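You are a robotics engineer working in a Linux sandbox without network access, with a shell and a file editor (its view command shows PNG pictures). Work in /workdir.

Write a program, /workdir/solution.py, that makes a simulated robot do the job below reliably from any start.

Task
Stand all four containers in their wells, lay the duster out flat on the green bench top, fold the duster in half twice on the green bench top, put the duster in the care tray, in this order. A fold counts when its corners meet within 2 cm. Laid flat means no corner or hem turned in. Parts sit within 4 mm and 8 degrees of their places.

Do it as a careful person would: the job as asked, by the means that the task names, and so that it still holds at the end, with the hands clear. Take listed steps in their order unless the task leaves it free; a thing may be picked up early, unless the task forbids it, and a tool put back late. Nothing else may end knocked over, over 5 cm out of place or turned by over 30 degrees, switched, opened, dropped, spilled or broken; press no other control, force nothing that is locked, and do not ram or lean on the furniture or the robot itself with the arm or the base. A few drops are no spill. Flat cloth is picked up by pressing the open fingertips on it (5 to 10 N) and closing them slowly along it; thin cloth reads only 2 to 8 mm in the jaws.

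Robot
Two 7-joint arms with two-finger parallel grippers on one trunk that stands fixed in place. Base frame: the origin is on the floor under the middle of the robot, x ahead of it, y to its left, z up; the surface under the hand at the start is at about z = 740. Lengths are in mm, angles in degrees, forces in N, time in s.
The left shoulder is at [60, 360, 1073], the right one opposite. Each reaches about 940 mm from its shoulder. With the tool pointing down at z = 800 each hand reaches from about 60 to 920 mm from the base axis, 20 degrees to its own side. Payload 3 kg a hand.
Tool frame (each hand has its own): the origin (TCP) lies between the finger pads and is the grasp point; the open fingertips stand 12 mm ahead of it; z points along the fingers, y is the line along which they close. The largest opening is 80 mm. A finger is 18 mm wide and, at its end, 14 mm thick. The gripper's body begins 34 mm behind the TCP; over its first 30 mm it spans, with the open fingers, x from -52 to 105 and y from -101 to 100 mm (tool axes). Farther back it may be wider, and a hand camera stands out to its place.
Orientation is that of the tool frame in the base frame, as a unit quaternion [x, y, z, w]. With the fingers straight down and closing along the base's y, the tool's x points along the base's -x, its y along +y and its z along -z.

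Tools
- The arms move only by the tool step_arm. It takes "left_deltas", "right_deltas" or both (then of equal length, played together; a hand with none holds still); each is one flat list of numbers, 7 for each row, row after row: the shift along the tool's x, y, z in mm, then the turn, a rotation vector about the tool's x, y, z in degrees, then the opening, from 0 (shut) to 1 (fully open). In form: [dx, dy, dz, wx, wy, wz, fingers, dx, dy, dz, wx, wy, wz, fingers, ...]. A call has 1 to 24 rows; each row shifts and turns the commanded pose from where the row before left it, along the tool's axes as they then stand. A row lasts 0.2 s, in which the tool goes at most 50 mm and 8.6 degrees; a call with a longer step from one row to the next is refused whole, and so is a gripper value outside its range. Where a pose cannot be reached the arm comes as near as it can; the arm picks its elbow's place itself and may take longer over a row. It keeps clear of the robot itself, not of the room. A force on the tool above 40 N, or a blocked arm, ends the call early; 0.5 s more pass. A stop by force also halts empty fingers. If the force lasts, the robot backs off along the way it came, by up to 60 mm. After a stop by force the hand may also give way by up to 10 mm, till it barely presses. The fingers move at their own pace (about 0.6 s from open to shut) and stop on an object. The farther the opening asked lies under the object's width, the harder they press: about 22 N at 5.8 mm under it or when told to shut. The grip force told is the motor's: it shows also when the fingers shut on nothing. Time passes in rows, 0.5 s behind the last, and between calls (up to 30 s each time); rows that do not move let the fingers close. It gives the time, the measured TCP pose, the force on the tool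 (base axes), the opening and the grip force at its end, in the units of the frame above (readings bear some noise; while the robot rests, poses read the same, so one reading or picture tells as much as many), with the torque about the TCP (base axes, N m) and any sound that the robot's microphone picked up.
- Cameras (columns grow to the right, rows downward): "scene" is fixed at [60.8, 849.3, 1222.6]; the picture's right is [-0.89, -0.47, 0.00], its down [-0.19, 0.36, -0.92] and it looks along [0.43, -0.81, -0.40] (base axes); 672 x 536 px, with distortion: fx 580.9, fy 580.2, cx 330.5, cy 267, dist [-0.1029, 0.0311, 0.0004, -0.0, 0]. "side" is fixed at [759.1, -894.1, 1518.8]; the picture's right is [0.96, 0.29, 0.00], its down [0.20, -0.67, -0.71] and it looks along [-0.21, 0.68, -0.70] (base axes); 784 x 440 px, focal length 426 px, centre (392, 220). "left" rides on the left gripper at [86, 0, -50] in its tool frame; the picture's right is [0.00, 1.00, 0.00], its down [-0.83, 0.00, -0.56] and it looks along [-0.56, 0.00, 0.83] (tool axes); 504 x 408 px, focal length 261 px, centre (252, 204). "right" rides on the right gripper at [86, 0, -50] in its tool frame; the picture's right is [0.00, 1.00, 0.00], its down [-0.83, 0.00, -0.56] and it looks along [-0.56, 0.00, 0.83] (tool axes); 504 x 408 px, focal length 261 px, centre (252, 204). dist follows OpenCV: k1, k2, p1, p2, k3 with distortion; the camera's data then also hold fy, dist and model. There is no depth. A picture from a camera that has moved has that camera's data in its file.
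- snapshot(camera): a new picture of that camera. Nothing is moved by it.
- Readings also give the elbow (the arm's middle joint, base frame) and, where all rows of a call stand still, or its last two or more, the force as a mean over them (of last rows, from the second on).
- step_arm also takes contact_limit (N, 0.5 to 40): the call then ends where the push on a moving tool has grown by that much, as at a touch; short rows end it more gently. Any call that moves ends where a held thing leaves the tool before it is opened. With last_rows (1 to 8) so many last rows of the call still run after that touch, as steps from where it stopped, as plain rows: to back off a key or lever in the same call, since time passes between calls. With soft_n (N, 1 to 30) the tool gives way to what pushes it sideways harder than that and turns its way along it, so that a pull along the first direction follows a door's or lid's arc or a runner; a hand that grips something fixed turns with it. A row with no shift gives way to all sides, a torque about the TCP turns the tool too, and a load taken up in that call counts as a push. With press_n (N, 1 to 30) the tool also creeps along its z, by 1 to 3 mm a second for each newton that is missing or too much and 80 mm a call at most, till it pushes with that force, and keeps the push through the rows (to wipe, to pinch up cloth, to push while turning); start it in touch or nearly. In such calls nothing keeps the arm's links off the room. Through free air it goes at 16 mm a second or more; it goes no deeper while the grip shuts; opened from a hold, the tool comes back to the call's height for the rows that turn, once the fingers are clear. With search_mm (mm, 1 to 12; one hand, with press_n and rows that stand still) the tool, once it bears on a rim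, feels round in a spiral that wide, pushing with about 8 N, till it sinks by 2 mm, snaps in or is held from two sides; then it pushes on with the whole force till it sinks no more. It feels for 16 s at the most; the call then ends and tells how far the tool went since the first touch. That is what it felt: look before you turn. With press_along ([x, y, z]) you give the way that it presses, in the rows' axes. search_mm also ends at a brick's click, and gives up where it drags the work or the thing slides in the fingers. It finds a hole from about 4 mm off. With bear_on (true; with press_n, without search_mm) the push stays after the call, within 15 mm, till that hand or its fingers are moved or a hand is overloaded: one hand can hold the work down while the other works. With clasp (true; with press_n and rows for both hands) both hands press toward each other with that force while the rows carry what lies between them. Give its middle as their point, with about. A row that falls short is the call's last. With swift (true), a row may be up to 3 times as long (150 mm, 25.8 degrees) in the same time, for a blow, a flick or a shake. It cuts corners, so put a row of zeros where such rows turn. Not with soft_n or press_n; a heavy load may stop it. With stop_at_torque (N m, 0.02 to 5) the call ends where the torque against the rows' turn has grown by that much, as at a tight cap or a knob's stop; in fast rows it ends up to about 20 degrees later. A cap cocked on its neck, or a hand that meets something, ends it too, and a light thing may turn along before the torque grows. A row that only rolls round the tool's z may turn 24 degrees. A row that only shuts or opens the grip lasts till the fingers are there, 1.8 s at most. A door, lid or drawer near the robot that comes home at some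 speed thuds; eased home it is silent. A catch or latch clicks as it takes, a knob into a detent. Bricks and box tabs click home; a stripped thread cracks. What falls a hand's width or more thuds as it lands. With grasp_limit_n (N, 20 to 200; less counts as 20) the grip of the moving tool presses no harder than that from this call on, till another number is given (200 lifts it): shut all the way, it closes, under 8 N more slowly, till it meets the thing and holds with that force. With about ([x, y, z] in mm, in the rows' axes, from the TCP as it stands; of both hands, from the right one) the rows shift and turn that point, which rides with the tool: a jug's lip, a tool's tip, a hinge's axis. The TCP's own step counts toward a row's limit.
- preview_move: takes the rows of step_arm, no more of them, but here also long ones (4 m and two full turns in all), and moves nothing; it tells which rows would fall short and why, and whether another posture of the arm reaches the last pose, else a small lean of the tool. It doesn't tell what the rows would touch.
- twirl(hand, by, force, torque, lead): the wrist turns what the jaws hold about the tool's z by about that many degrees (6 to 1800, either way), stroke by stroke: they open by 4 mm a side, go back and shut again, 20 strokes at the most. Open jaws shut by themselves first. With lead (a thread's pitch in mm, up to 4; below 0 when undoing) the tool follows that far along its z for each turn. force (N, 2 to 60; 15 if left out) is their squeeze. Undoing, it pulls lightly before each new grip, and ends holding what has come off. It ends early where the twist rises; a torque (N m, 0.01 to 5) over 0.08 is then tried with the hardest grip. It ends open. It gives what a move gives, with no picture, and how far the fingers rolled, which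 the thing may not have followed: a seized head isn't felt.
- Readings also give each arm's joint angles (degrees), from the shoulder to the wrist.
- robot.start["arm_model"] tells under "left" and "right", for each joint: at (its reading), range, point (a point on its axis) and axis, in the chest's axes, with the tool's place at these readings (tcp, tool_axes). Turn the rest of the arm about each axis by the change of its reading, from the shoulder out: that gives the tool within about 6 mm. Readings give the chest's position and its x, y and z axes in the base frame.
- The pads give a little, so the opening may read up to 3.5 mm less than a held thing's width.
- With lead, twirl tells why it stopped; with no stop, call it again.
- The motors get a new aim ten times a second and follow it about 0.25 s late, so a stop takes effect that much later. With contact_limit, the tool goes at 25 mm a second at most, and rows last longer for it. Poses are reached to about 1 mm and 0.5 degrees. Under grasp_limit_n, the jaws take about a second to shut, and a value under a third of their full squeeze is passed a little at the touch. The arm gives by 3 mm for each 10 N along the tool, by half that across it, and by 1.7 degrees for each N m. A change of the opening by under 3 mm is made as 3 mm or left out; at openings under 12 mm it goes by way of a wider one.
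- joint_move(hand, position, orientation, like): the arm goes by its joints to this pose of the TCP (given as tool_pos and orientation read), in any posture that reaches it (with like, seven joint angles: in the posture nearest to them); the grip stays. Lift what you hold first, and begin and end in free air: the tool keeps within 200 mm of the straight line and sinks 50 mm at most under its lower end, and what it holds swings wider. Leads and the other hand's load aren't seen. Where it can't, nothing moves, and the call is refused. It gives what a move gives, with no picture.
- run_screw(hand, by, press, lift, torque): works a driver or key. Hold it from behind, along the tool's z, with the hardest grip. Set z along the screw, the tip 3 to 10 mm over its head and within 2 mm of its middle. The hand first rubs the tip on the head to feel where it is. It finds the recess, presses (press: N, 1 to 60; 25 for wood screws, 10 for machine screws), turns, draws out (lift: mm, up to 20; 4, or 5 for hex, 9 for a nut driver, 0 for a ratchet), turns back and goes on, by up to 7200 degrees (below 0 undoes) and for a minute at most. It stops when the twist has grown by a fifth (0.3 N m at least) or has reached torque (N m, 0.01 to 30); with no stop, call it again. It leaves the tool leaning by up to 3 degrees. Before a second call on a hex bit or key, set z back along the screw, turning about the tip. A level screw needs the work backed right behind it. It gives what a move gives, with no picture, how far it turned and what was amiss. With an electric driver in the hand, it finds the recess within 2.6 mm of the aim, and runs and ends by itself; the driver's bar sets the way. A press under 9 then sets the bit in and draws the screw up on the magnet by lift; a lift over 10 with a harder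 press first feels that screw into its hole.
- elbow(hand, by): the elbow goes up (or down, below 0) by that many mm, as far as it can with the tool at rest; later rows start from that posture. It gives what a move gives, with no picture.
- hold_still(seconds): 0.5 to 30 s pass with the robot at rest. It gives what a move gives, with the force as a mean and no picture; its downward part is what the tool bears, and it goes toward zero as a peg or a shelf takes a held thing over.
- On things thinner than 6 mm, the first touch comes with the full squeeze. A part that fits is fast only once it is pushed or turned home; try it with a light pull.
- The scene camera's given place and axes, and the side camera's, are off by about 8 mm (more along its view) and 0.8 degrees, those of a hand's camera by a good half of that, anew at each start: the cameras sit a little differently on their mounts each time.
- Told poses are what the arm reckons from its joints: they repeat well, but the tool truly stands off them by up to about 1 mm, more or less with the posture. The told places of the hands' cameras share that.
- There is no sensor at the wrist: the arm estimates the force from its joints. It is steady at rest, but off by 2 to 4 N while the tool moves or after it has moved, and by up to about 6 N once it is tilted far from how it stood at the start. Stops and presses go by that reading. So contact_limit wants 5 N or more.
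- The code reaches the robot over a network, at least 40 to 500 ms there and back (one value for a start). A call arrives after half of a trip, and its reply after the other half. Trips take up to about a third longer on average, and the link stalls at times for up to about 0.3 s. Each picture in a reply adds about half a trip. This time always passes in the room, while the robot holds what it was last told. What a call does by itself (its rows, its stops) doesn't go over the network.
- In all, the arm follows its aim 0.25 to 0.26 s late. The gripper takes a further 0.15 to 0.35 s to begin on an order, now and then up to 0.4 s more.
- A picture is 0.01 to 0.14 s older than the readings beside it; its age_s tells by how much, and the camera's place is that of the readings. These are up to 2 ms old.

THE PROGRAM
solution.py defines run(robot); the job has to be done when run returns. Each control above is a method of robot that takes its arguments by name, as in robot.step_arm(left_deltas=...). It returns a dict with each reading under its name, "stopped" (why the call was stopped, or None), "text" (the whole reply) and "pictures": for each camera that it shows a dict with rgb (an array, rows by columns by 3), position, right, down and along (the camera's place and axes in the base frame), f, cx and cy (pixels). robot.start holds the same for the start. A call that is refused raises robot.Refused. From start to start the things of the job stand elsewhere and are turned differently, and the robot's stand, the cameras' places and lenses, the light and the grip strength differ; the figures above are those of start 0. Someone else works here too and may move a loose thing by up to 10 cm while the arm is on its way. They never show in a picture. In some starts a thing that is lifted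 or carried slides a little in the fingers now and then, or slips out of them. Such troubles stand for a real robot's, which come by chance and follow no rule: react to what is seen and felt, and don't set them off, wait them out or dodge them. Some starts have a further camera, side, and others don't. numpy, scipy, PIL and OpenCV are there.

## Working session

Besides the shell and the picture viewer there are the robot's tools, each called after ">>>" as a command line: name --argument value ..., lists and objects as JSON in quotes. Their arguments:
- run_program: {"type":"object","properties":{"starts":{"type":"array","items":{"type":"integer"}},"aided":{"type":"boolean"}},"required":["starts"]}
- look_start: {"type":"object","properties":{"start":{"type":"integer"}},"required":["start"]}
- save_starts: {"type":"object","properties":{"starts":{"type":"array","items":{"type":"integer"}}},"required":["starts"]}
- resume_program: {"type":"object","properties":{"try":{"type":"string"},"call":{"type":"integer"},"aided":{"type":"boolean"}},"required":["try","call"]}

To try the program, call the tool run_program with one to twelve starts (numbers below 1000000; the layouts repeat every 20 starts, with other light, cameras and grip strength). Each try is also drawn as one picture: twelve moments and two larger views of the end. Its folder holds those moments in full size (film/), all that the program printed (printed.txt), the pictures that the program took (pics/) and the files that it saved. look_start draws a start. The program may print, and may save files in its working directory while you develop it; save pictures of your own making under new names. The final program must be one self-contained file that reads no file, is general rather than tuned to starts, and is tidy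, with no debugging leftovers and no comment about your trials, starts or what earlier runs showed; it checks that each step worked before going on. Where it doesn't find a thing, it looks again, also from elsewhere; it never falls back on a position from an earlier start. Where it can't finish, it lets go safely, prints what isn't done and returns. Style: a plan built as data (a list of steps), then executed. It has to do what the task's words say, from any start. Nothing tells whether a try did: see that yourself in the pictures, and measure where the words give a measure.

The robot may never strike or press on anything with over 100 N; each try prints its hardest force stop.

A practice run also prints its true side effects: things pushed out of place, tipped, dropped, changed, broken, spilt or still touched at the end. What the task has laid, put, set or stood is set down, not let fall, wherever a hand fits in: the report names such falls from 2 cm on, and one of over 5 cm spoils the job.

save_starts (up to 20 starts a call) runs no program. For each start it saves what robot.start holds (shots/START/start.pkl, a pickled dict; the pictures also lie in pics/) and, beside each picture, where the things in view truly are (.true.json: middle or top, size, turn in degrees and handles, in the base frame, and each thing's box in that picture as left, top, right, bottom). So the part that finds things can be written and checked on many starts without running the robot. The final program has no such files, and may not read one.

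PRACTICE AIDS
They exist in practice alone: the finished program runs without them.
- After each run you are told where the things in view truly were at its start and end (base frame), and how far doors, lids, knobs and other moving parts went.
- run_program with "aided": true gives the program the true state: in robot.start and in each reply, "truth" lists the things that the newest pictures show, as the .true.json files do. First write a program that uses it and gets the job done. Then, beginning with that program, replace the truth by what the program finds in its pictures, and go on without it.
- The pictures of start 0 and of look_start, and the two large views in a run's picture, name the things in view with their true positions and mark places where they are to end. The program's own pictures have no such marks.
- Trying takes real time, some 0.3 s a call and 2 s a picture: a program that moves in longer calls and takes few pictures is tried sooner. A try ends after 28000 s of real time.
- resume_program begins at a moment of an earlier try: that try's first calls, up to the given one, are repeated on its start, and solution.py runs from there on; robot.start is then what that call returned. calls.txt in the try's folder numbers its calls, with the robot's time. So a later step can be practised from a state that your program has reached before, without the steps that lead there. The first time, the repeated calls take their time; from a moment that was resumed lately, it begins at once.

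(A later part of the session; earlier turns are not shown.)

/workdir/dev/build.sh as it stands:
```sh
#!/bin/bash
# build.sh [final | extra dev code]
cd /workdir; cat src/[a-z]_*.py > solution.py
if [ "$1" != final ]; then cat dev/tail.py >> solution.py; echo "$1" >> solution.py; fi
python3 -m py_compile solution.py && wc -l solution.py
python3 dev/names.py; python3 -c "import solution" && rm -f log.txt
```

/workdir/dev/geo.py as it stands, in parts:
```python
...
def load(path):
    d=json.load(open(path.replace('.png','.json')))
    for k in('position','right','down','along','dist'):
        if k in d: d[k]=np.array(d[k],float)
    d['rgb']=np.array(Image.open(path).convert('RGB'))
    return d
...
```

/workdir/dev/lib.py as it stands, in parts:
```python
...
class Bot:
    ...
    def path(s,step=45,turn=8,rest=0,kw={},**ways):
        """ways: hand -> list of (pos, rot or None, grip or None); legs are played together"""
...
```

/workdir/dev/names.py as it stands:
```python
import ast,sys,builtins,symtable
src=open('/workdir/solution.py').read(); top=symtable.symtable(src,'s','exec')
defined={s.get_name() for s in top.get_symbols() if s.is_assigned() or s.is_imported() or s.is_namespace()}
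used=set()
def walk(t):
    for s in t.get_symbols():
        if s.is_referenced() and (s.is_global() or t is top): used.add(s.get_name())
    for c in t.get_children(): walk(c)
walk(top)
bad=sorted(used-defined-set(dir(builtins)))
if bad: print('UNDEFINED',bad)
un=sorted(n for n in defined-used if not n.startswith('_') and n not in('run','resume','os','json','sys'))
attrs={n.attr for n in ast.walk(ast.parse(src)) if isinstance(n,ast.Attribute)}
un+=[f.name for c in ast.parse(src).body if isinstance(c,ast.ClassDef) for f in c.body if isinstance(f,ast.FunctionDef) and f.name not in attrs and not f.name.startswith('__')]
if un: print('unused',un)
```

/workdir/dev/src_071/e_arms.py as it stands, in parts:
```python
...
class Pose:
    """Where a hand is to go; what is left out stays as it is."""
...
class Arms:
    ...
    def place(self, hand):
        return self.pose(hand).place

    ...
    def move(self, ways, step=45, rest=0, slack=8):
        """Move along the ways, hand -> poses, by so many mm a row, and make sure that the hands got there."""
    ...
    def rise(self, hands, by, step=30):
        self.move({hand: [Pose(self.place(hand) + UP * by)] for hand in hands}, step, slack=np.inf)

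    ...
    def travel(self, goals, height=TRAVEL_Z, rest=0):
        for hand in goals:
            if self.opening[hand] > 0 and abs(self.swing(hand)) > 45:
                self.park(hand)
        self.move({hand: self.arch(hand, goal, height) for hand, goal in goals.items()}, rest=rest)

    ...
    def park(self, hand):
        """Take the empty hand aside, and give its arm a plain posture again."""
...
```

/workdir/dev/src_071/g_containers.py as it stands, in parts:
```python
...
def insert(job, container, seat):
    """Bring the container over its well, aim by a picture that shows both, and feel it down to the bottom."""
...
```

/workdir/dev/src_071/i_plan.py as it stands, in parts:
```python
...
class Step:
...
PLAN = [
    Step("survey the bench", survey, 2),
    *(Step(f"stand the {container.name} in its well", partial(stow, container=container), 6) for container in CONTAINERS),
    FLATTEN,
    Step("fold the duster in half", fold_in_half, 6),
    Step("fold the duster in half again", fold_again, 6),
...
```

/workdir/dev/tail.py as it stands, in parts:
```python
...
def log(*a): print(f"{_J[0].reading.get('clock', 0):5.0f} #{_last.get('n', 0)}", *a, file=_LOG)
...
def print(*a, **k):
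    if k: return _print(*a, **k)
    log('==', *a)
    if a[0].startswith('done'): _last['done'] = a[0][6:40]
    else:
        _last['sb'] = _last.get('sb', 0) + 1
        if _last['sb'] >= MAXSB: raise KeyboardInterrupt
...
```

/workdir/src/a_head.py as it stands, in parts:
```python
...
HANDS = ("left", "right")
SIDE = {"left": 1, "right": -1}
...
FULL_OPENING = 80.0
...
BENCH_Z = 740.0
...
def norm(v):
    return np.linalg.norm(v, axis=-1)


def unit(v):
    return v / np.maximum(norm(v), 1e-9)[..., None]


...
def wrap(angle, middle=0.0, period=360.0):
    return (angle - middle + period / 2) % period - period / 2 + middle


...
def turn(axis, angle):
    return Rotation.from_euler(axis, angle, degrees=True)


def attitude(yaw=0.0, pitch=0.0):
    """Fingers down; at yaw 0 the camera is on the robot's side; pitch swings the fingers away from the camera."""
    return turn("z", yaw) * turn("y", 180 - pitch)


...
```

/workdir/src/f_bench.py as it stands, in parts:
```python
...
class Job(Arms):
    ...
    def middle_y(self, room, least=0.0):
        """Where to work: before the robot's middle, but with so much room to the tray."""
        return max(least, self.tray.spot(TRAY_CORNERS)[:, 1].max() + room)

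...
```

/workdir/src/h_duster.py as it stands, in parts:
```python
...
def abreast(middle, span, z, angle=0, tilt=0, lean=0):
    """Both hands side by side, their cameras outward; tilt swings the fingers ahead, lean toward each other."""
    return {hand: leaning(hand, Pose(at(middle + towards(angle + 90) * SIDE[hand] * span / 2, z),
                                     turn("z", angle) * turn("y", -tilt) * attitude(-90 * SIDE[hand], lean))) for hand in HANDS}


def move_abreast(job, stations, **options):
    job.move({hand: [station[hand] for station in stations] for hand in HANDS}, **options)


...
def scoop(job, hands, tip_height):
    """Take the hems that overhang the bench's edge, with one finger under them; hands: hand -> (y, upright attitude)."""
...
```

View /workdir/dev/v.png

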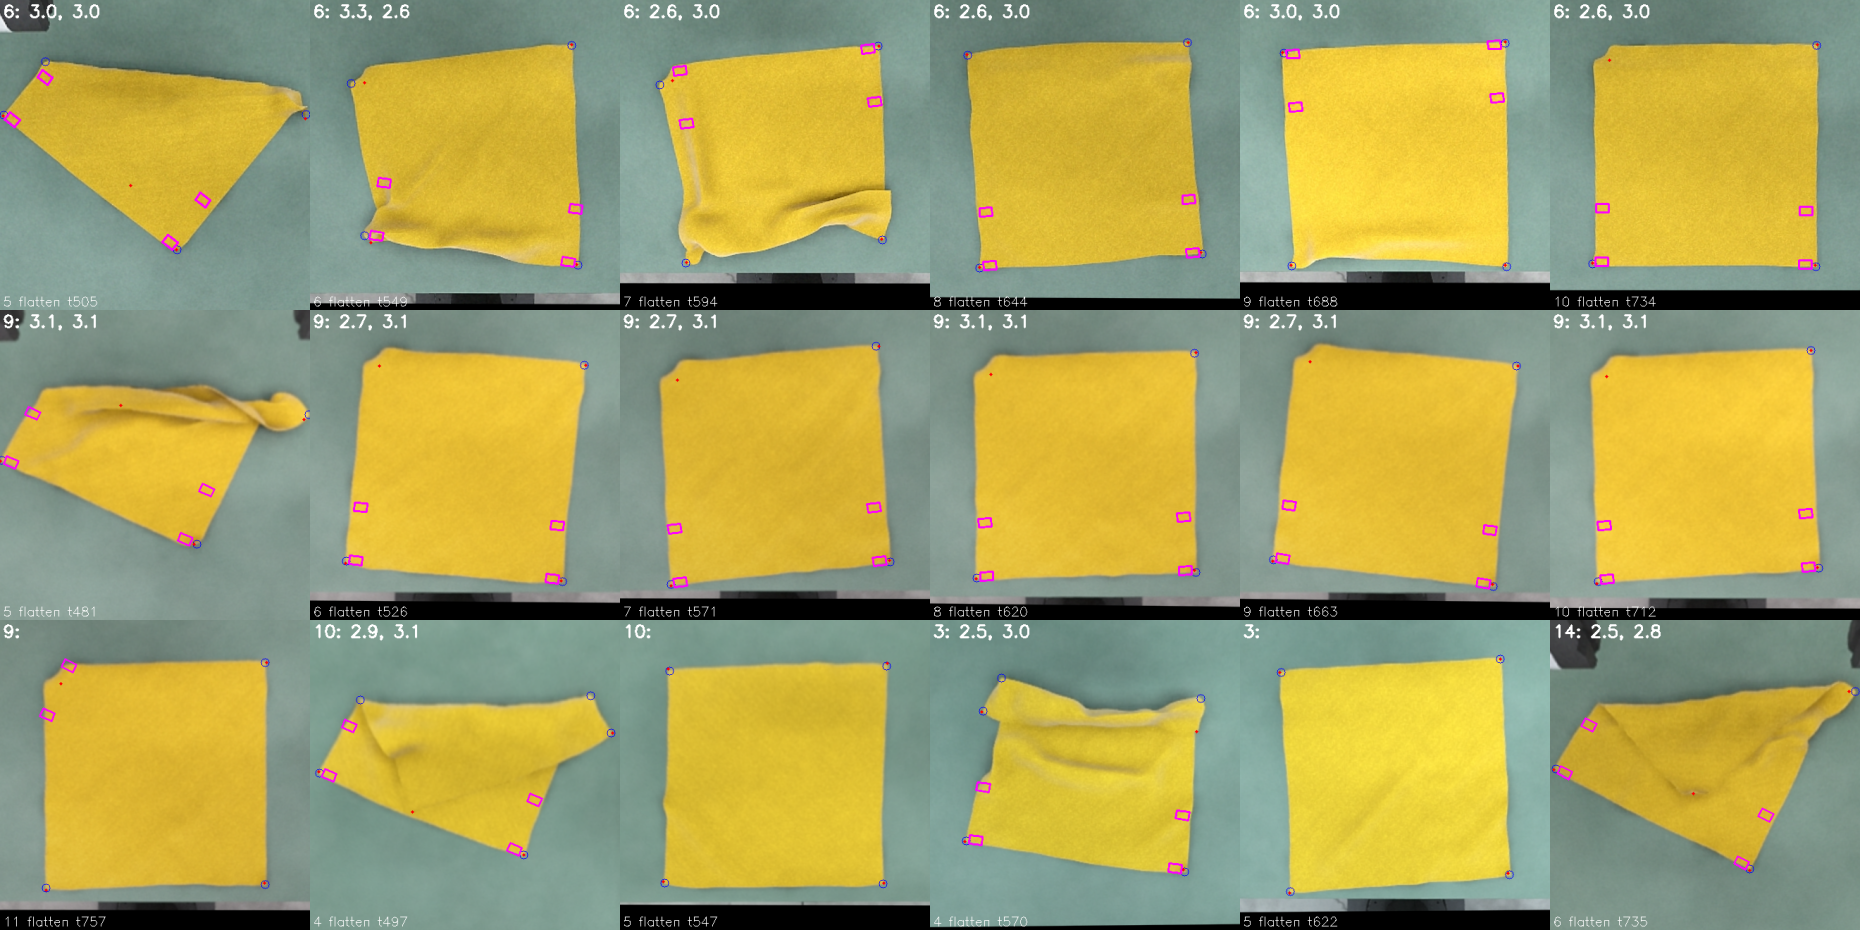

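```bash
cd /workdir; cat > dev/x_dry.py <<'EOF'
LIMIT=600; MAXSB=2
def _dry(job):
    def st(tag):
        log(tag, *[f"{h} {job.place(h).round()} q {np.round(job.reading[h + '_joint angles']).astype(int)} el {np.round(job.reading[h + '_elbow'])}" for h in HANDS])
    def tr(tag, f):
        try: f(); st('OK ' + tag)
        except Setback as e: st('FAIL ' + tag + ' ' + str(e)[:60])
    def home():
        job.rise(HANDS, 60)
        try: job.move({h: [Pose(np.array([420., SIDE[h] * 220, 1000]), attitude(-90 * SIDE[h]))] for h in HANDS}, slack=np.inf)
        except Setback: pass
        for h in HANDS: job.park(h)
    y = job.middle_y(260)
    home()
    for tilt in (0, -20, -35):
        tr('start', lambda: job.travel(abreast(np.array([job.front + 200, y]), 290, BENCH_Z + 200)))
        tr(f'fold1 hi tilt {tilt}', lambda: move_abreast(job, [abreast(np.array([job.front - 35, y]), 290, BENCH_Z + 225, tilt=tilt)], step=30, rest=1))
        tr(f'fold1 lo tilt {tilt}', lambda: move_abreast(job, [abreast(np.array([job.front - 35, y]), 290, BENCH_Z + 117, tilt=tilt)], step=30, rest=1))
        home()
    y = job.middle_y(190)
    tr('pre', lambda: job.travel(abreast(np.array([job.front + 60, y]), 320, BENCH_Z + 160, lean=8)))
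    tr('scoop2', lambda: scoop(job, {hand: (y + SIDE[hand] * 67, attitude(-90 * SIDE[hand], 8)) for hand in HANDS}, 7))
    home()
    y = job.middle_y(220) + 30
    tr('pre', lambda: job.travel({"right": Pose(np.array([job.front + 10, y, BENCH_Z + 120]), attitude(-90), FULL_OPENING)}))
    tr('scoop1', lambda: scoop(job, {"right": (y, attitude(-90))}, 10))
    home()
PLAN[1:] = [Step('dry', _dry, 1)]
EOF
dev/build.sh "$(cat dev/x_dry.py)"
```

```text
1824 solution.py
```

>>> run_program --starts '[11,12,3]' --aided true

```text
start 11: the program ran to its end; ended at 147 s after 70 calls; force stops 0; side effects: none; picture: runs/075_start11/film.png
truly, at the start (base frame, mm): light oil bottle middle [458.0, 221.0, 790.0], turned 30.0 degrees; metal polish pot middle [669.0, 98.0, 766.0], turned 154.0 degrees; grease tub middle [362.0, 103.0, 770.0], turned 163.0 degrees; wax stick middle [516.0, 335.0, 771.0], turned 111.0 degrees; duster middle [474.0, -82.0, 761.0], its own corners [[478.0, -98.0, 741.0], [426.0, 14.0, 745.0], [416.0, -124.0, 751.0], [545.0, -225.0, 741.0]], 27% lying open; green bench top top [510.0, -85.0, 740.0], turned 90.0 degrees; care tray top [404.0, -400.0, 748.0], turned 90.0 degrees; light switch rocker middle [784.0, 200.0, 1193.0], turned to 7.0 degrees (shut -7.0, open 7.0); care tray middle [435.0, -400.0, 754.0], turned -90.0 degrees
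truly, at the end (base frame, mm): light oil bottle middle [458.0, 221.0, 790.0], turned 30.0 degrees; metal polish pot middle [669.0, 98.0, 766.0], turned 154.0 degrees; grease tub middle [362.0, 103.0, 770.0], turned 163.0 degrees; wax stick middle [516.0, 335.0, 771.0], turned 111.0 degrees; duster middle [474.0, -82.0, 761.0], its own corners [[478.0, -98.0, 741.0], [426.0, 14.0, 745.0], [416.0, -124.0, 751.0], [545.0, -225.0, 741.0]], 27% lying open; green bench top top [510.0, -85.0, 740.0], turned 90.0 degrees; care tray top [404.0, -400.0, 748.0], turned 90.0 degrees; care tray middle [435.0, -400.0, 754.0], turned -90.0 degrees
truly, parts that move: light switch rocker turns from -7 (shut) to 7 (open) degrees: 7 at the start, 7 to 7 on the way, 7 at the end
last done: dry; setbacks 0; end 147s real 104s cpu 4

start 12: the program ran to its end; ended at 135 s after 69 calls; force stops 0; side effects: none; picture: runs/075_start12/film.png
truly, at the start (base frame, mm): light oil bottle middle [565.0, 244.0, 790.0], turned -10.0 degrees; metal polish pot middle [367.0, 199.0, 766.0], turned 90.0 degrees; grease tub middle [504.0, 181.0, 770.0], turned -98.0 degrees; wax stick middle [670.0, 98.0, 771.0], turned 121.0 degrees; duster middle [566.0, -58.0, 760.0], its own corners [[560.0, -44.0, 741.0], [535.0, 53.0, 762.0], [498.0, -75.0, 753.0], [533.0, -200.0, 741.0]], 26% lying open; green bench top top [560.0, -85.0, 740.0], turned 90.0 degrees; care tray top [454.0, -400.0, 748.0], turned 90.0 degrees; light switch rocker middle [833.0, 200.0, 1193.0], turned to 7.0 degrees (shut -7.0, open 7.0); care tray middle [485.0, -400.0, 754.0], turned -90.0 degrees
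truly, at the end (base frame, mm): light oil bottle middle [565.0, 244.0, 790.0], turned -10.0 degrees; metal polish pot middle [367.0, 199.0, 766.0], turned 90.0 degrees; grease tub middle [504.0, 181.0, 770.0], turned -98.0 degrees; wax stick middle [670.0, 98.0, 771.0], turned 121.0 degrees; duster middle [566.0, -58.0, 760.0], its own corners [[560.0, -44.0, 741.0], [535.0, 53.0, 762.0], [498.0, -75.0, 753.0], [533.0, -200.0, 741.0]], 26% lying open; green bench top top [560.0, -85.0, 740.0], turned 90.0 degrees; care tray top [454.0, -400.0, 748.0], turned 90.0 degrees; care tray middle [485.0, -400.0, 754.0], turned -90.0 degrees
truly, parts that move: light switch rocker turns from -7 (shut) to 7 (open) degrees: 7 at the start, 7 to 7 on the way, 7 at the end
last done: dry; setbacks 0; end 135s real 113s cpu 4

start 3: the program ran to its end; ended at 156 s after 69 calls; force stops 0; side effects: none; picture: runs/075_start3/film.png
truly, at the start (base frame, mm): light oil bottle middle [431.0, 213.0, 790.0], turned 125.0 degrees; metal polish pot middle [565.0, 245.0, 766.0], turned 54.0 degrees; grease tub middle [511.0, 173.0, 770.0], turned 51.0 degrees; wax stick middle [492.0, 292.0, 771.0], turned 92.0 degrees; duster middle [537.0, -42.0, 763.0], its own corners [[534.0, -47.0, 741.0], [532.0, 65.0, 741.0], [566.0, -43.0, 794.0], [541.0, -186.0, 741.0]], 20% lying open; green bench top top [610.0, -35.0, 740.0], turned 90.0 degrees; care tray top [504.0, -350.0, 748.0], turned 90.0 degrees; light switch rocker middle [884.0, 250.0, 1193.0], turned to 7.0 degrees (shut -7.0, open 7.0); care tray middle [535.0, -350.0, 754.0], turned -90.0 degrees
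truly, at the end (base frame, mm): light oil bottle middle [431.0, 213.0, 790.0], turned 125.0 degrees; metal polish pot middle [565.0, 245.0, 766.0], turned 54.0 degrees; grease tub middle [511.0, 173.0, 770.0], turned 51.0 degrees; wax stick middle [492.0, 292.0, 771.0], turned 92.0 degrees; duster middle [537.0, -42.0, 763.0], its own corners [[534.0, -47.0, 741.0], [532.0, 65.0, 741.0], [566.0, -43.0, 794.0], [541.0, -186.0, 741.0]], 20% lying open; green bench top top [610.0, -35.0, 740.0], turned 90.0 degrees; care tray top [504.0, -350.0, 748.0], turned 90.0 degrees; care tray middle [535.0, -350.0, 754.0], turned -90.0 degrees
truly, parts that move: light switch rocker turns from -7 (shut) to 7 (open) degrees: 7 at the start, 7 to 7 on the way, 7 at the end; door lever turns from 0 (shut) to 40 (open) degrees: -0 at the start, -0 to -0 on the way, -0 at the end
last done: dry; setbacks 0; end 156s real 103s cpu 4
```

```bash
cd /workdir; for s in 11 12; do echo "--- $s"; grep -vE "OK (start|pre)|survey|done" runs/075_start$s/log.txt | cut -c1-250; done; grep -E "scoop|REACH" runs/075_start3/log.txt | cut -c1-250; python3 - <<'EOF'
import pickle
s=pickle.load(open('/workdir/shots/0/start.pkl','rb'))
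for j in s['arm_model']['left']['joints'] if 'joints' in s['arm_model']['left'] else [s['arm_model']['left']]: print(j)
EOF
```

```text
--- 11
   40 #29    joint_move left [-3.8, -31.7, -20.0, 149.6, -12.1, 61.1, -75.0] [ 400.5  519.6 1060.3]
   48 #32 OK fold1 hi tilt 0 left [204. 147. 964.] q [ 18 -63  48 174  46  67 -68] el [-203.  379. 1265.] right [ 204. -146.  964.] q [ 18 -63  48 174  46  67 -67] el [-202. -381. 1267.]
   50 #33 OK fold1 lo tilt 0 left [204. 144. 857.] q [  0 -88  92 174  92  88 -84] el [-256.  276. 1081.] right [ 204. -144.  857.] q [  0 -89  92 174  92  88 -84] el [-256. -278. 1077.]
   60 #37    joint_move left [-4.3, -31.7, -19.8, 149.7, -11.4, 61.0, -75.7] [ 399.9  520.  1059.7]
   67 #39    joint_move right [-4.2, -31.8, -19.9, 149.7, -11.6, 61.1, -75.6] [ 399.4 -520.2 1060. ]
   72 #41 OK fold1 hi tilt -20 left [204. 146. 965.] q [ 39 -37   9 168  21  65 -57] el [ -45.  428. 1375.] right [ 204. -146.  965.] q [ 39 -37   9 168  21  65 -57] el [ -46. -430. 1374.]
   74 #42 OK fold1 lo tilt -20 left [204. 145. 857.] q [ 42 -15  10 172  29  40 -64] el [  48.  351. 1399.] right [ 204. -146.  856.] q [ 42 -15  10 172  29  40 -64] el [  49. -351. 1399.]
   90 #48 OK fold1 hi tilt -35 left [204. 145. 965.] q [ 36 -26   5 161  25  75 -63] el [   2.  392. 1393.] right [ 204. -145.  964.] q [ 35 -27   6 162  25  75 -63] el [  -2. -392. 1392.]
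   91 #49 OK fold1 lo tilt -35 left [203. 145. 858.] q [ 37  -7   7 164  30  54 -71] el [  88.  327. 1397.] right [ 204. -145.  856.] q [ 36  -6   8 164  30  54 -72] el [  91. -324. 1396.]
  112 #57 FAIL scoop2 the duster is not between the fingers left [237.  67. 759.] q [-66 -35 135 168 -14 -28   0] el [  19.  126. 1297.] right [238. -67. 758.] q [-69 -34 139 168  -8 -28  -6] el [  30. -129. 1302.]
  123 #61    joint_move left [-4.1, -31.7, -19.8, 149.7, -12.0, 61.0, -75.2] [ 400.   520.1 1059.9]
  128 #63    joint_move right [-4.4, -31.7, -19.6, 149.8, -11.6, 60.7, -75.6] [ 400.3 -520.1 1059.8]
  134 #65   REACH ["right hand out of reach, approached as far as the arm can: row 6 (row 6: the arm would meet the robot's body; short by 23.0 mm and 0.0 degrees)"] [ 400.  520. 1060.] q [ -4 -32 -20 150 -12  61 -75] [238.  30. 792.] q [-30 -52 119 
  134 #65 FAIL scoop1 the right hand fell short of [237.  30. 746.] left [ 400.  520. 1060.] q [ -4 -32 -20 150 -12  61 -75] el [ -42.  381. 1383.] right [238.  30. 792.] q [-30 -52 119 146  75  25 116] el [-142. -161. 1236.]
  147 #70    joint_move right [-3.9, -31.8, -20.0, 149.7, -11.9, 61.1, -75.1] [ 400.1 -519.8 1060.4]
--- 12
   42 #31 OK fold1 hi tilt 0 left [254. 146. 964.] q [ 40 -40  10 172   8  48 -48] el [ -57.  441. 1367.] right [ 254. -146.  965.] q [ 38 -40  12 172  10  48 -50] el [ -63. -436. 1366.]
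   43 #32 OK fold1 lo tilt 0 left [254. 144. 857.] q [ 11 -19  49 174  39  24 -68] el [  -4.  309. 1389.] right [ 254. -145.  858.] q [ 11 -19  49 174  39  24 -68] el [  -5. -310. 1389.]
   51 #36    joint_move left [-3.9, -31.8, -19.9, 149.7, -11.9, 61.0, -75.0] [ 400.5  519.6 1060.9]
   55 #38    joint_move right [-4.1, -31.9, -19.7, 149.8, -12.1, 61.0, -75.0] [ 399.5 -519.6 1060.5]
   60 #40 OK fold1 hi tilt -20 left [255. 145. 966.] q [ 33 -28   8 162  18  64 -61] el [ -12.  394. 1390.] right [ 255. -145.  965.] q [ 33 -28   8 162  18  64 -61] el [ -11. -393. 1390.]
   62 #41 OK fold1 lo tilt -20 left [255. 146. 857.] q [ 35  -9   9 165  23  41 -67] el [  78.  333. 1398.] right [ 255. -144.  857.] q [ 35  -9   9 165  23  41 -66] el [  78. -332. 1398.]
   75 #47 OK fold1 hi tilt -35 left [255. 146. 964.] q [ 30 -18   6 154  22  75 -67] el [  37.  363. 1399.] right [ 255. -146.  965.] q [ 29 -19   6 154  22  75 -66] el [  35. -363. 1399.]
   77 #48 OK fold1 lo tilt -35 left [255. 145. 857.] q [ 30  -1   7 157  25  56 -72] el [ 120.  313. 1391.] right [ 255. -144.  857.] q [ 30  -1   8 157  25  56 -73] el [ 120. -313. 1391.]
   94 #54   REACH ['right hand out of reach, approached as far as the arm can: row 7 (row 7: the arm would meet the other arm; short by 11.0 mm and 6.0 degrees)'] [289.  66. 815.] q [ -36  -40  116  155  109   16 -110] [293. -66. 827.] q [ 138  -38 -
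   94 #54 FAIL scoop2 the left hand fell short of [288.  67. 746.] left [289.  66. 815.] q [ -36  -40  116  155  109   16 -110] el [ -82.  165. 1293.] right [293. -66. 827.] q [ 138  -38 -102  158 -101   36   33] el [ 270. -440. 1310.]
  102 #58    joint_move left [-4.3, -31.8, -19.6, 149.9, -11.7, 60.8, -75.6] [ 400.   519.4 1060. ]
  108 #60    joint_move right [-4.1, -31.5, -19.9, 149.5, -11.7, 61.2, -75.4] [ 400.1 -520.6 1060. ]
  121 #64 FAIL scoop1 the duster is not between the fingers left [ 400.  519. 1060.] q [ -4 -32 -20 150 -12  61 -76] el [ -43.  380. 1382.] right [289.  30. 763.] q [-46 -53 127 140  79  20 106] el [ -91. -113. 1224.]
  135 #69    joint_move right [-3.8, -31.9, -20.1, 149.8, -11.9, 60.8, -75.3] [ 400.2 -519.9 1060.4]
  109 #54 FAIL scoop2 the duster is not between the fingers left [338.  68. 758.] q [ 80  31 -27 160  -3 -25 -30] el [ 138.  146. 1307.] right [338. -68. 760.] q [ 82  31 -30 160  -5 -26 -27] el [ 132. -142. 1306.]
  142 #64 FAIL scoop1 the duster is not between the fingers left [ 400.  520. 1060.] q [ -4 -32 -20 150 -12  61 -75] el [ -42.  382. 1383.] right [338.  30. 762.] q [-59 -49 133 136  74  14 103] el [ -28.  -93. 1240.]
{'at': [5.57, 8.78, 5.63, 107.45, -0.95, 63.84, 11.56], 'range': [[-164.0, 164.0], [-99.0, 99.0], [-164.0, 164.0], [6.0, 174.0], [-164.0, 164.0], [-33.0, 179.0], [-209.0, 119.0]], 'point': [[60.0, 360.0, 0.0], [60.0, 360.0, 0.0], [108.0, 355.3, 312.3], [188.0, 339.4, 299.8], [561.5, 264.4, 204.3], [561.5, 264.4, 204.3], [647.7, 246.7, 97.3]], 'axis': [[0.0, 0.0, -1.0], [0.0971, 0.9953, 0.0], [-0.1519, 0.0148, -0.9883], [0.1932, 0.9811, -0.015], [-0.8792, 0.1798, 0.4413], [0.2004, 0.9797, -0.0001], [0.0004, 0.0, 1.0]], 'slides': [False, False, False, False, False, False, False], 'tcp': [647.6, 246.7, -2.7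], 'tool_axes': [[-1.0, -0.0001, 0.0004], [-0.0001, 1.0, 0.0], [-0.0004, 0.0, -1.0]]}
```

```bash
cd /workdir; ls -t dev | head -80 | tr '\n' ' '; echo; ls runs | tr '\n' ' ' | cut -c1-3000
```

```text
x_dry.py v.png l.txt build.sh names.py seq.py tail.py src_071 x1.py t4.py mark.py moved.py pick.py v2.png sub.py t3.py t2.py m.py t1.py data.py __pycache__ ex.py proto.py grid.py lib.py geo.py m_left_0.png m_right_0.png m_scene_9.png m_scene_0.png mont.py summ.py 
002_start0 003_start0 004_start0 005_start0 006_start0 007_start0 008_start0 009_start0 010_start15 010_start17 010_start3 010_start7 011_start0 011_start1 011_start10 011_start11 011_start2 011_start3 011_start4 011_start5 011_start6 011_start7 011_start8 011_start9 012_start4 013_start4 014_start4 015_start4 016_start4 017_start4 018_start4 019_start4 020_start4 021_start4 022_start4 023_start4 024_start4 025_start4 026_start4 027_start4 028_start4 029_start4 030_start4 031_start4 032_start4 033_start4 034_start4 035_start4 036_start4 037_start4 038_start4 039_start4 040_start4 041_start4 042_start4 043_start4 044_start4 045_start4 046_start4 047_start4 048_start4 049_start4 050_start4 051_start4 052_start4 053_start4 054_start4 055_start4 056_start4 057_start4 058_start4 059_start4 060_start4 061_start1 061_start10 061_start11 061_start13 061_start18 061_start2 061_start6 061_start8 062_start11 062_start3 063_start0 063_start1 063_start10 063_start13 063_start15 063_start18 063_start2 063_start4 063_start6 063_start8 064_start3 065_start3 066_start0 066_start1 066_start10 066_start11 066_start13 066_start18 066_start19 066_start2 066_start4 066_start5 066_start6 066_start8 067_start5 068_start10 069_start18 070_start1 071_start0 071_start1 071_start10 071_start11 071_start2 071_start3 071_start4 071_start5 071_start6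 071_start7 071_start8 071_start9 072_start10 072_start11 072_start2 073_start10 073_start11 073_start12 073_start14 073_start3 073_start6 073_start7 073_start9 074_start10 074_start11 074_start12 074_start14 074_start3 074_start6 074_start7 074_start9 075_start11 075_start12 075_start3 
```

```bash
cd /workdir; for r in 03{0..9} 04{0..9} 05{0..9} 060; do echo "$r: $(tail -n 2 runs/${r}_start4/printed.txt | cut -c1-150 | tr '\n' '|')"; done; ls runs/040_start4
```

```text
030:    stopped: stopped in row 2 (left hand): the arm was blocked (arm near the other arm); the commanded pose is now the measured one| 332 f2: (456,70,1) (613,69,2) (615,72,6) (467,77,5) sides [157.   5. 148.  14.] open 0.25|
031:  336 laid: (474,88,1) (480,92,1) (508,105,1) (491,92,8) sides [ 7. 31. 23. 19.] open 0.25| 355 f2: (476,90,1) (482,94,1) (511,106,1) (491,94,7) sides [ 7. 31. 24. 17.] open 0.28|
032:  341 laid: (487,79,2) (488,78,1) (520,95,1) (485,78,6) sides [ 2. 36. 39.  5.] open 0.21| 354 f2: (487,79,2) (488,78,1) (520,95,1) (485,78,6) sides [ 2. 36. 39.  5.] open 0.27|
033: free [543.   74.9 757.9] F [-0.  -0.7 -0.4] T [-0.064, 0.088, 0.046] tilt [2.34, 0.23, 0.14]|roll 2 [544.2  74.2 756. ] F [ -0.1  -0.9 -10.3] T [-0.231, 0.012, 0.029] tilt [1.38, 0.1, 0.14]|
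034:  342 laid: (469,79,2) (476,69,1) (502,88,1) (468,79,6) sides [12. 32. 36.  4.] open 0.2| 355 f2: (468,78,2) (475,69,1) (500,87,1) (467,78,6) sides [11. 31. 35.  4.] open 0.26|
035:  353 f2: (479,85,2) (462,70,1) (485,87,1) (476,84,8) sides [23. 29. 12.  7.] open 0.27|SPREAD 29.0|
036:  342 f2: (430,61,1) (604,84,2) (592,87,6) (442,70,5) sides [176.  13. 151.  16.] open 0.28|SPREAD 176.0|
037:  346 f2: (455,97,2) (455,93,1) (476,103,1) (456,96,7) sides [ 4. 23. 22.  5.] open 0.26|SPREAD 23.0|
038:  341 f2: (458,93,2) (465,78,1) (495,97,1) (457,93,6) sides [17. 36. 39.  4.] open 0.28|SPREAD 39.0|
039:  356 f2: (469,85,3) (459,69,1) (480,86,1) (469,85,8) sides [19. 27. 13.  5.] open 0.27|SPREAD 27.0|
040:  351 f2: (470,86,1) (458,65,1) (478,82,1) (470,86,7) sides [24. 26. 11.  6.] open 0.27|SPREAD 26.0|
041:  354 f2: (433,51,3) (436,50,1) (469,82,1) (469,80,7) sides [ 4. 46.  6. 46.] open 0.29|SPREAD 48.0|
042:  344 f2: (400,4,1) (403,-2,1) (456,82,1) (450,79,4) sides [ 7. 99.  7. 90.] open 0.31|SPREAD 99.0|
043: 230 30 left hand would fall short: row 1 (row 1: the arm would meet the robot's body; short by 23.0 mm and |230 45 left hand would fall short: row 1 (row 1: the arm would meet the robot's body; short by 45.0 mm and |
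044:  343 open: (703,65,14) (731,73,1) (729,75,2) (708,65,15) sides [32.  3. 27.  5.] open 0.28| 354 f2: (704,66,8) (731,73,1) (729,75,8) (711,66,5) sides [29.  8. 20.  8.] open 0.28|
045:  347 open: (704,78,40) (681,78,1) (680,80,2) (717,74,39) sides [45.  2. 53. 14.] open 0.29| 359 f2: (720,83,3) (681,78,1) (680,80,2) (734,82,1) sides [39.  2. 54. 14.] open 0.31|
046:  341 open: (595,80,31) (640,88,2) (640,89,5) (597,71,41) sides [54.  3. 59. 14.] open 0.27| 354 f2: (608,85,6) (640,88,2) (640,89,4) (624,86,5) sides [32.  2. 16. 16.] open 0.27|
047:  342 open: (628,80,29) (663,69,1) (660,71,9) (630,78,36) sides [46.  9. 41.  8.] open 0.27| 354 f2: (639,83,15) (663,69,1) (661,71,6) (657,82,2) sides [31.  6. 12. 22.] open 0.28|
048:  357 f2: (632,85,6) (643,86,1) (643,88,3) (644,88,4) sides [12.  3.  1. 13.] open 0.27|SPREAD 13.0|
049:  372 f2: (690,88,9) (703,87,1) (702,88,3) (710,88,4) sides [15.  2.  8. 21.] open 0.28|SPREAD 21.0|
050:  358 f2: (703,85,6) (705,88,1) (705,89,3) (717,85,2) sides [ 6.  2. 13. 15.] open 0.26|SPREAD 15.0|
051:  354 f2: (638,86,6) (645,85,1) (645,86,3) (653,88,4) sides [ 9.  2.  8. 15.] open 0.27|SPREAD 15.0|
052:  392 tray: (472,-310,14) (484,-281,9) (482,-283,10) (485,-279,11) sides [32.  3.  5. 34.] open 0.29|SPREAD 34.0|
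053:  387 tray: (636,88,6) (646,85,1) (646,86,3) (653,87,4) sides [12.  2.  7. 17.] open 0.26|SPREAD 17.0|
054:  390 tray: (625,69,6) (631,69,1) (631,70,3) (639,72,4) sides [ 8.  2.  8. 14.] open 0.27|SPREAD 14.0|
055:  398 tray: (535,84,6) (545,84,1) (544,85,3) (549,85,4) sides [11.  2.  5. 14.] open 0.27|SPREAD 14.0|
056:  398 tray: (476,-286,14) (473,-273,9) (473,-270,11) (477,-265,11) sides [14.  4.  6. 21.] open 0.26|SPREAD 21.0|
057:  398 tray: (459,-328,9) (497,-255,10) (496,-254,12) (492,-271,12) sides [82.  2. 17. 66.] open 0.3|SPREAD 83.0|
058:  398 tray: (463,-342,14) (468,-318,9) (465,-321,10) (464,-321,12) sides [25.  4.  2. 21.] open 0.21|SPREAD 25.0|
059:  399 tray: (469,-416,14) (461,-415,9) (458,-416,11) (454,-415,12) sides [ 9.  4.  4. 15.] open 0.27|SPREAD 15.0|
060:  400 tray: (489,-432,14) (486,-433,9) (484,-433,11) (475,-434,12) sides [ 6.  3.  9. 14.] open 0.28|SPREAD 14.0|
calls.txt
d01_f2.png
film
film.png
pics
printed.txt
solution.py
```

```bash
cd /workdir; cat runs/043_start4/printed.txt | cut -c1-220; tail -32 runs/043_start4/solution.py; python3 - <<'EOF'
from PIL import Image
import glob
fs=sorted(glob.glob('/workdir/runs/075_start11/film/*'))
print(fs)
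EOF
```

```text
 311 turned: (385,75,1) (701,79,1) (699,81,6) (383,76,4) sides [316.   6. 316.   4.] open 0.52
 320 ready: (385,75,1) (701,80,1) (699,82,6) (383,76,4) sides [316.   6. 316.   4.] open 0.53
380 0 every row is in reach
380 15 every row is in reach
380 30 every row is in reach
380 45 every row is in reach
330 0 every row is in reach
330 15 every row is in reach
330 30 every row is in reach
330 45 every row is in reach
280 0 every row is in reach
280 15 every row is in reach
280 30 every row is in reach
280 45 left hand would fall short: row 1 (row 1: the arm would meet the robot's body; short by 13.0 mm and 
230 0 every row is in reach
230 15 every row is in reach
230 30 left hand would fall short: row 1 (row 1: the arm would meet the robot's body; short by 23.0 mm and 
230 45 left hand would fall short: row 1 (row 1: the arm would meet the robot's body; short by 45.0 mm and 
import sys; sys.path.insert(0,'/workdir/dev')
from ex import *
def run(robot):
    b=start_f2(robot); C=corners(b)[:,:2]
    t=unit(C[1]+C[2]-C[0]-C[3]); c=C.mean(0)+79*np.array([t[1],-t[0]])
    b.path(left=[([600,250,950],ori(-150))],right=[([450,-150,950],ori(15))])
    b.turn2(c,ang(t),(b.xf+158-16,0),0,du=110,dv=52,n=6)
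    b.pairs((450,900,0),L=320); b.pairs((400,850,0,1)); b.snap('left'); b.tr('ready')
    for x in(380,330,280,230):
        for th in(0,15,30,45):
            q=b.pair(x,745,th); rows={h+'_deltas':[float(v) for v in b.rows(h,[(np.array(q[h][0]),q[h][1],1)])[0]] for h in SIDE}
            r=robot.preview_move(**rows); print(x,th,r['text'][:100].replace('\n',' '))
['/workdir/runs/075_start11/film/00_0s.png', '/workdir/runs/075_start11/film/01_10s.png', '/workdir/runs/075_start11/film/02_23s.png', '/workdir/runs/075_start11/film/03_36s.png', '/workdir/runs/075_start11/film/04_48s.png', '/workdir/runs/075_start11/film/05_60s.png', '/workdir/runs/075_start11/film/06_78s.png', '/workdir/runs/075_start11/film/07_89s.png', '/workdir/runs/075_start11/film/08_102s.png', '/workdir/runs/075_start11/film/09_117s.png', '/workdir/runs/075_start11/film/10_132s.png', '/workdir/runs/075_start11/film/11_147s.png']
```

View /workdir/runs/075_start11/film.png

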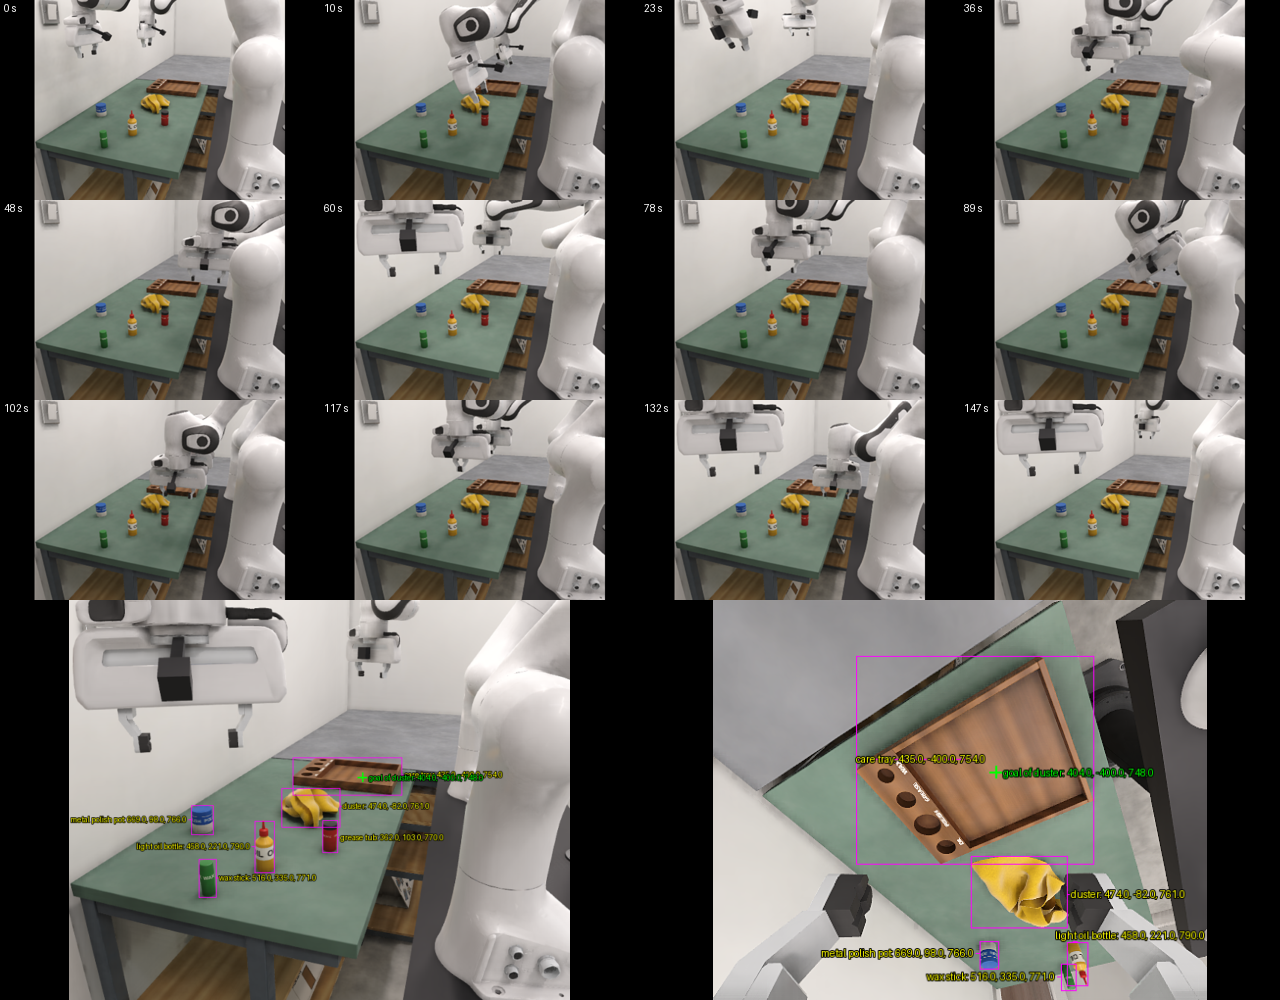

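```bash
cd /workdir; cat > dev/kin.py <<'EOF'
import pickle,sys,numpy as np
sys.path.insert(0,'/workdir')
exec(open('/workdir/src/a_head.py').read()); exec(open('/workdir/src/e_arms.py').read())
np.set_printoptions(precision=0,suppress=True,linewidth=200)
M=pickle.load(open('/workdir/shots/0/start.pkl','rb'))['arm_model']
def fk(hand,q):
    m=M[hand]; R=np.eye(3); t=np.array([0,0,1073.]); P=[]
    for k in range(7):
        a=unit(np.array(m['axis'][k])); p=np.array(m['point'][k]); P.append(R@p+t)
        r=Rotation.from_rotvec(a*(q[k]-m['at'][k]),degrees=True).as_matrix(); t=t+R@(p-r@p); R=R@r
    return R@np.array(m['tcp'])+t, R@np.array(m['tool_axes']).T, np.array(P)
RG=np.array(M['left']['range'])
def ik(hand,pose,q0,w=1e-3):
    G=pose.attitude.as_matrix()
    def f(q):
        p,R,_=fk(hand,q); return np.r_[p-pose.place,Rotation.from_matrix(G.T@R).as_rotvec(degrees=True)*3,(q-q0)*w]
    r=least_squares(f,np.clip(q0,RG[:,0]+.1,RG[:,1]-.1),bounds=RG.T,max_nfev=60); return r.x,norm(r.fun[:6])
def scoop_pose(front,y,rot,inward,height,tilt=20):
    t=turn('y',-tilt); return Pose(np.array([front+inward,y,740+height])+t.apply([40,0,12]),t*rot)
if __name__=='__main__':
    print(M['right']['range'])
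    rng=np.random.default_rng(0)
    for front in (240,290,340):
        pose=scoop_pose(front,67,attitude(-90,8),-35,-19); S=[]
        for _ in range(70):
            q,e=ik('left',pose,rng.uniform(*RG.T))
            if e<.5:
                if q[1]>0: q=q.copy(); q[:3]=wrap(q[0]+180),-q[1],wrap(q[2]+180)
                S.append((fk('left',q)[2][3],q))
        print(front); last=None
        for e,q in sorted(S,key=lambda s:np.arctan2(s[0][0]-60,s[0][2]-1073)):
            if last is None or norm(e-last)>45: print('  el',e,'q',q); last=e
EOF
python3 dev/kin.py
```

```text
[[-164.0, 164.0], [-99.0, 99.0], [-164.0, 164.0], [6.0, 174.0], [-164.0, 164.0], [-33.0, 179.0], [-209.0, 119.0]]
240
  el [-250.  263. 1037.] q [ -5. -88. 124. 158. 125.  55. -80.]
  el [-242.  235. 1079.] q [-10. -81. 123. 157. 124.  48. -85.]
  el [-228.  211. 1116.] q [-15. -74. 123. 156. 123.  42. -89.]
  el [-128.  145. 1231.] q [ -36.  -51.  130.  152.  128.   19. -113.]
  el [ -63.  128. 1267.] q [ -50.  -42.  137.  148.  138.   10. -133.]
  el [ -14.  101. 1258.] q [-60. -46. 127. 165. -32. -33.  19.]
  el [  24.  113. 1284.] q [-69. -38. 138. 166. -13. -30.  -1.]
  el [  80.  126. 1300.] q [-89. -32. 163. 166.  17. -30. -30.]
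  el [ 119.  165. 1329.] q [ -98.  -25.  157.  147. -143.    8.  114.]
  el [ 160.  194. 1336.] q [-119.  -22.  174.  149. -133.   13.   97.]
  el [ 196.  224. 1337.] q [-141.  -22. -166.  152. -128.   19.   86.]
  el [ 234.  259. 1330.] q [-163.  -25. -147.  153. -124.   26.   77.]
  el [ 274.  302. 1313.] q [ 179.  -32. -132.  155. -123.   35.   69.]
  el [ 311.  351. 1282.] q [ 166.  -41. -123.  157. -123.   44.   62.]
  el [ 337.  396. 1243.] q [ 157.  -51. -118.  158. -125.   53.   55.]
  el [ 355.  451. 1180.] q [ 149.  -64. -116.  160. -128.   64.   47.]
  el [ 348.  514. 1079.] q [ 139.  -82. -116.  162. -135.   79.   36.]
290
  el [-216.  186. 1058.] q [-20. -85. 121. 154. 125.  53. -92.]
  el [-200.  164. 1098.] q [-24. -78. 121. 153. 124.  46. -97.]
  el [-162.  136. 1159.] q [ -33.  -66.  123.  152.  123.   35. -106.]
  el [-101.  116. 1219.] q [ -44.  -54.  128.  149.  126.   23. -118.]
  el [  -6.  110. 1273.] q [ -63.  -41.  139.  144.  138.    9. -144.]
  el [  40.   93. 1260.] q [-72. -45. 128. 160. -34. -33.  12.]
  el [  65.  121. 1295.] q [ -81.  -34.  148.  139.  164.    3. -181.]
  el [ 120.  132. 1299.] q [-98. -32. 162. 163.  11. -29. -35.]
  el [ 171.  152. 1299.] q [-120.  -32. -174.  160.   34.  -33.  -59.]
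  el [ 194.  209. 1329.] q [-131.  -24.  179.  145. -134.   12.   90.]
  el [ 225.  242. 1329.] q [-151.  -24. -164.  147. -128.   18.   79.]
  el [ 296.  338. 1298.] q [ 170.  -36. -131.  151. -123.   35.   59.]
  el [ 323.  388. 1265.] q [ 159.  -45. -123.  153. -124.   44.   52.]
  el [ 343.  444. 1213.] q [ 149.  -57. -117.  155. -125.   54.   44.]
  el [ 348.  481. 1167.] q [ 143.  -66. -116.  156. -128.   62.   38.]
  el [ 342.  524. 1098.] q [ 137.  -79. -115.  157. -132.   73.   31.]
340
  el [-192.  172.  984.] q [-24. -99. 119. 152. 128.  65. -92.]
  el [-173.  132. 1060.] q [ -32.  -85.  118.  150.  124.   53. -101.]
  el [-154.  115. 1101.] q [ -36.  -78.  119.  149.  123.   46. -105.]
  el [-100.   95. 1176.] q [ -46.  -63.  123.  147.  122.   33. -116.]
  el [ -31.   91. 1235.] q [ -58.  -50.  130.  144.  125.   20. -129.]
  el [  29.   99. 1267.] q [ -71.  -42.  139.  141.  132.   11. -144.]
  el [ 101.  119. 1290.] q [ -90.  -35.  151.  135.  154.    3. -178.]
  el [ 156.  143. 1298.] q [-108.  -32.  162.  158.    7.  -27.  -39.]
  el [ 212.  208. 1319.] q [-133.  -27.  175.  139. -137.    8.   88.]
  el [ 248.  256. 1319.] q [-157.  -27. -164.  142. -127.   15.   71.]
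  el [ 279.  306. 1309.] q [-178.  -31. -146.  145. -123.   23.   60.]
  el [ 311.  367. 1282.] q [ 164.  -40. -130.  147. -122.   34.   50.]
  el [ 336.  437. 1230.] q [ 150.  -53. -120.  149. -123.   47.   40.]
  el [ 343.  484. 1178.] q [ 142.  -64. -116.  150. -125.   57.   33.]
```

```bash
cd /workdir; cat > dev/k2.py <<'EOF'
from kin import *
like=np.array([-10,38,54,155,-123,40,64.])
for front in (240,290,340,390):
    for h in HANDS:
        for y,hh in ((140,130),(67,-19)):
            q,e=ik(h,scoop_pose(front,SIDE[h]*y,attitude(-90*SIDE[h],8),-35,hh),like); print(front,h,y,hh,q,round(e,1),fk(h,q)[2][3])
    for y,hh in ((-60,130),(30,130),(-30,-19),(30,-19)):
        q,e=ik('right',scoop_pose(front,y,attitude(-90),-35,hh),like-[0,0,0,0,0,0,180]); print(front,'one',y,hh,q,round(e,1),fk('right',q)[2][3])
EOF
cd dev; python3 k2.py
```

```text
240 left 140 130 [ -11.  -27.   54.  164. -130.  -18.   87.] 0.0 [ -25.  275. 1377.]
240 left 67 -19 [ -10.   37.   54.  156. -123.   41.   64.] 0.0 [ 298.  333. 1295.]
240 right 140 130 [ -11.  -27.   54.  164. -130.  -18.   87.] 0.0 [ -25. -276. 1377.]
240 right 67 -19 [ -10.   37.   54.  156. -123.   41.   64.] 0.0 [ 298. -333. 1295.]
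240 one -60 130 [  42.  -16.   20.  169.  -37.   20. -175.] 0.0 [  31. -348. 1398.]
240 one 30 130 [  13.   -4.   54.  153.  -37.   26. -169.] 0.0 [  71. -289. 1391.]
240 one -30 -19 [  -2.   41.   56.  150. -105.   47. -125.] 0.0 [ 303. -302. 1283.]
240 one 30 -19 [   4.   46.   56.  141.  -99.   52. -129.] 0.0 [ 314. -272. 1259.]
290 left 140 130 [ -25.  -20.   60.  158. -130.  -16.   79.] 0.0 [  26.  266. 1384.]
290 left 67 -19 [ -12.   37.   51.  152. -123.   36.   58.] 0.0 [ 301.  347. 1293.]
290 right 140 130 [ -24.  -20.   60.  159. -130.  -16.   79.] 0.0 [  26. -266. 1384.]
290 right 67 -19 [ -12.   37.   51.  152. -123.   36.   58.] 0.0 [ 301. -347. 1293.]
290 one -60 130 [ -53.   40.  102.  159.  -82.   54. -154.] 0.0 [ 240. -463. 1325.]
290 one 30 130 [ -20.    7.   80.  148.  -53.   31. -164.] 0.0 [ 137. -302. 1385.]
290 one -30 -19 [  -6.   41.   53.  146. -105.   45. -132.] 0.0 [ 308. -318. 1281.]
290 one 30 -19 [   1.   47.   54.  138. -100.   50. -135.] 0.0 [ 322. -290. 1255.]
340 left 140 130 [ -48.  -23.   73.  157. -109.  -21.   51.] 0.0 [  49.  230. 1372.]
340 left 67 -19 [ -14.   39.   48.  147. -122.   33.   51.] 0.0 [ 308.  360. 1286.]
340 right 140 130 [ -48.  -23.   73.  157. -109.  -21.   51.] 0.0 [  49. -230. 1372.]
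340 right 67 -19 [ -14.   39.   48.  147. -122.   33.   51.] 0.0 [ 308. -360. 1286.]
340 one -60 130 [ -61.   19.  104.  156.  -71.   33. -165.] 0.0 [ 170. -391. 1379.]
340 one 30 130 [ -23.   24.   79.  142.  -69.   42. -161.] 0.0 [ 223. -342. 1356.]
340 one -30 -19 [  -8.   42.   51.  142. -105.   42. -139.] 0.0 [ 315. -332. 1275.]
340 one 30 -19 [  -2.   48.   53.  134. -100.   48. -141.] 0.0 [ 329. -304. 1249.]
390 left 140 130 [ -70.  -18.   92.  146. -122.  -19.   61.] 0.0 [ 104.  239. 1373.]
390 left 67 -19 [ -15.   40.   46.  141. -119.   29.   43.] 0.0 [ 315.  369. 1277.]
390 right 140 130 [ -70.  -18.   92.  147. -121.  -19.   60.] 0.0 [ 103. -238. 1373.]
390 right 67 -19 [ -15.   40.   46.  141. -119.   30.   43.] 0.0 [ 315. -369. 1277.]
390 one -60 130 [ -50.   19.   89.  150.  -71.   33. -170.] 0.0 [ 189. -386. 1372.]
390 one 30 130 [ -24.   32.   75.  137.  -74.   47. -164.] 0.0 [ 260. -360. 1332.]
390 one -30 -19 [ -10.   44.   49.  137. -103.   41. -146.] 0.0 [ 324. -344. 1265.]
390 one 30 -19 [  -4.   49.   51.  130.  -99.   46. -148.] 0.0 [ 336. -314. 1241.]
```

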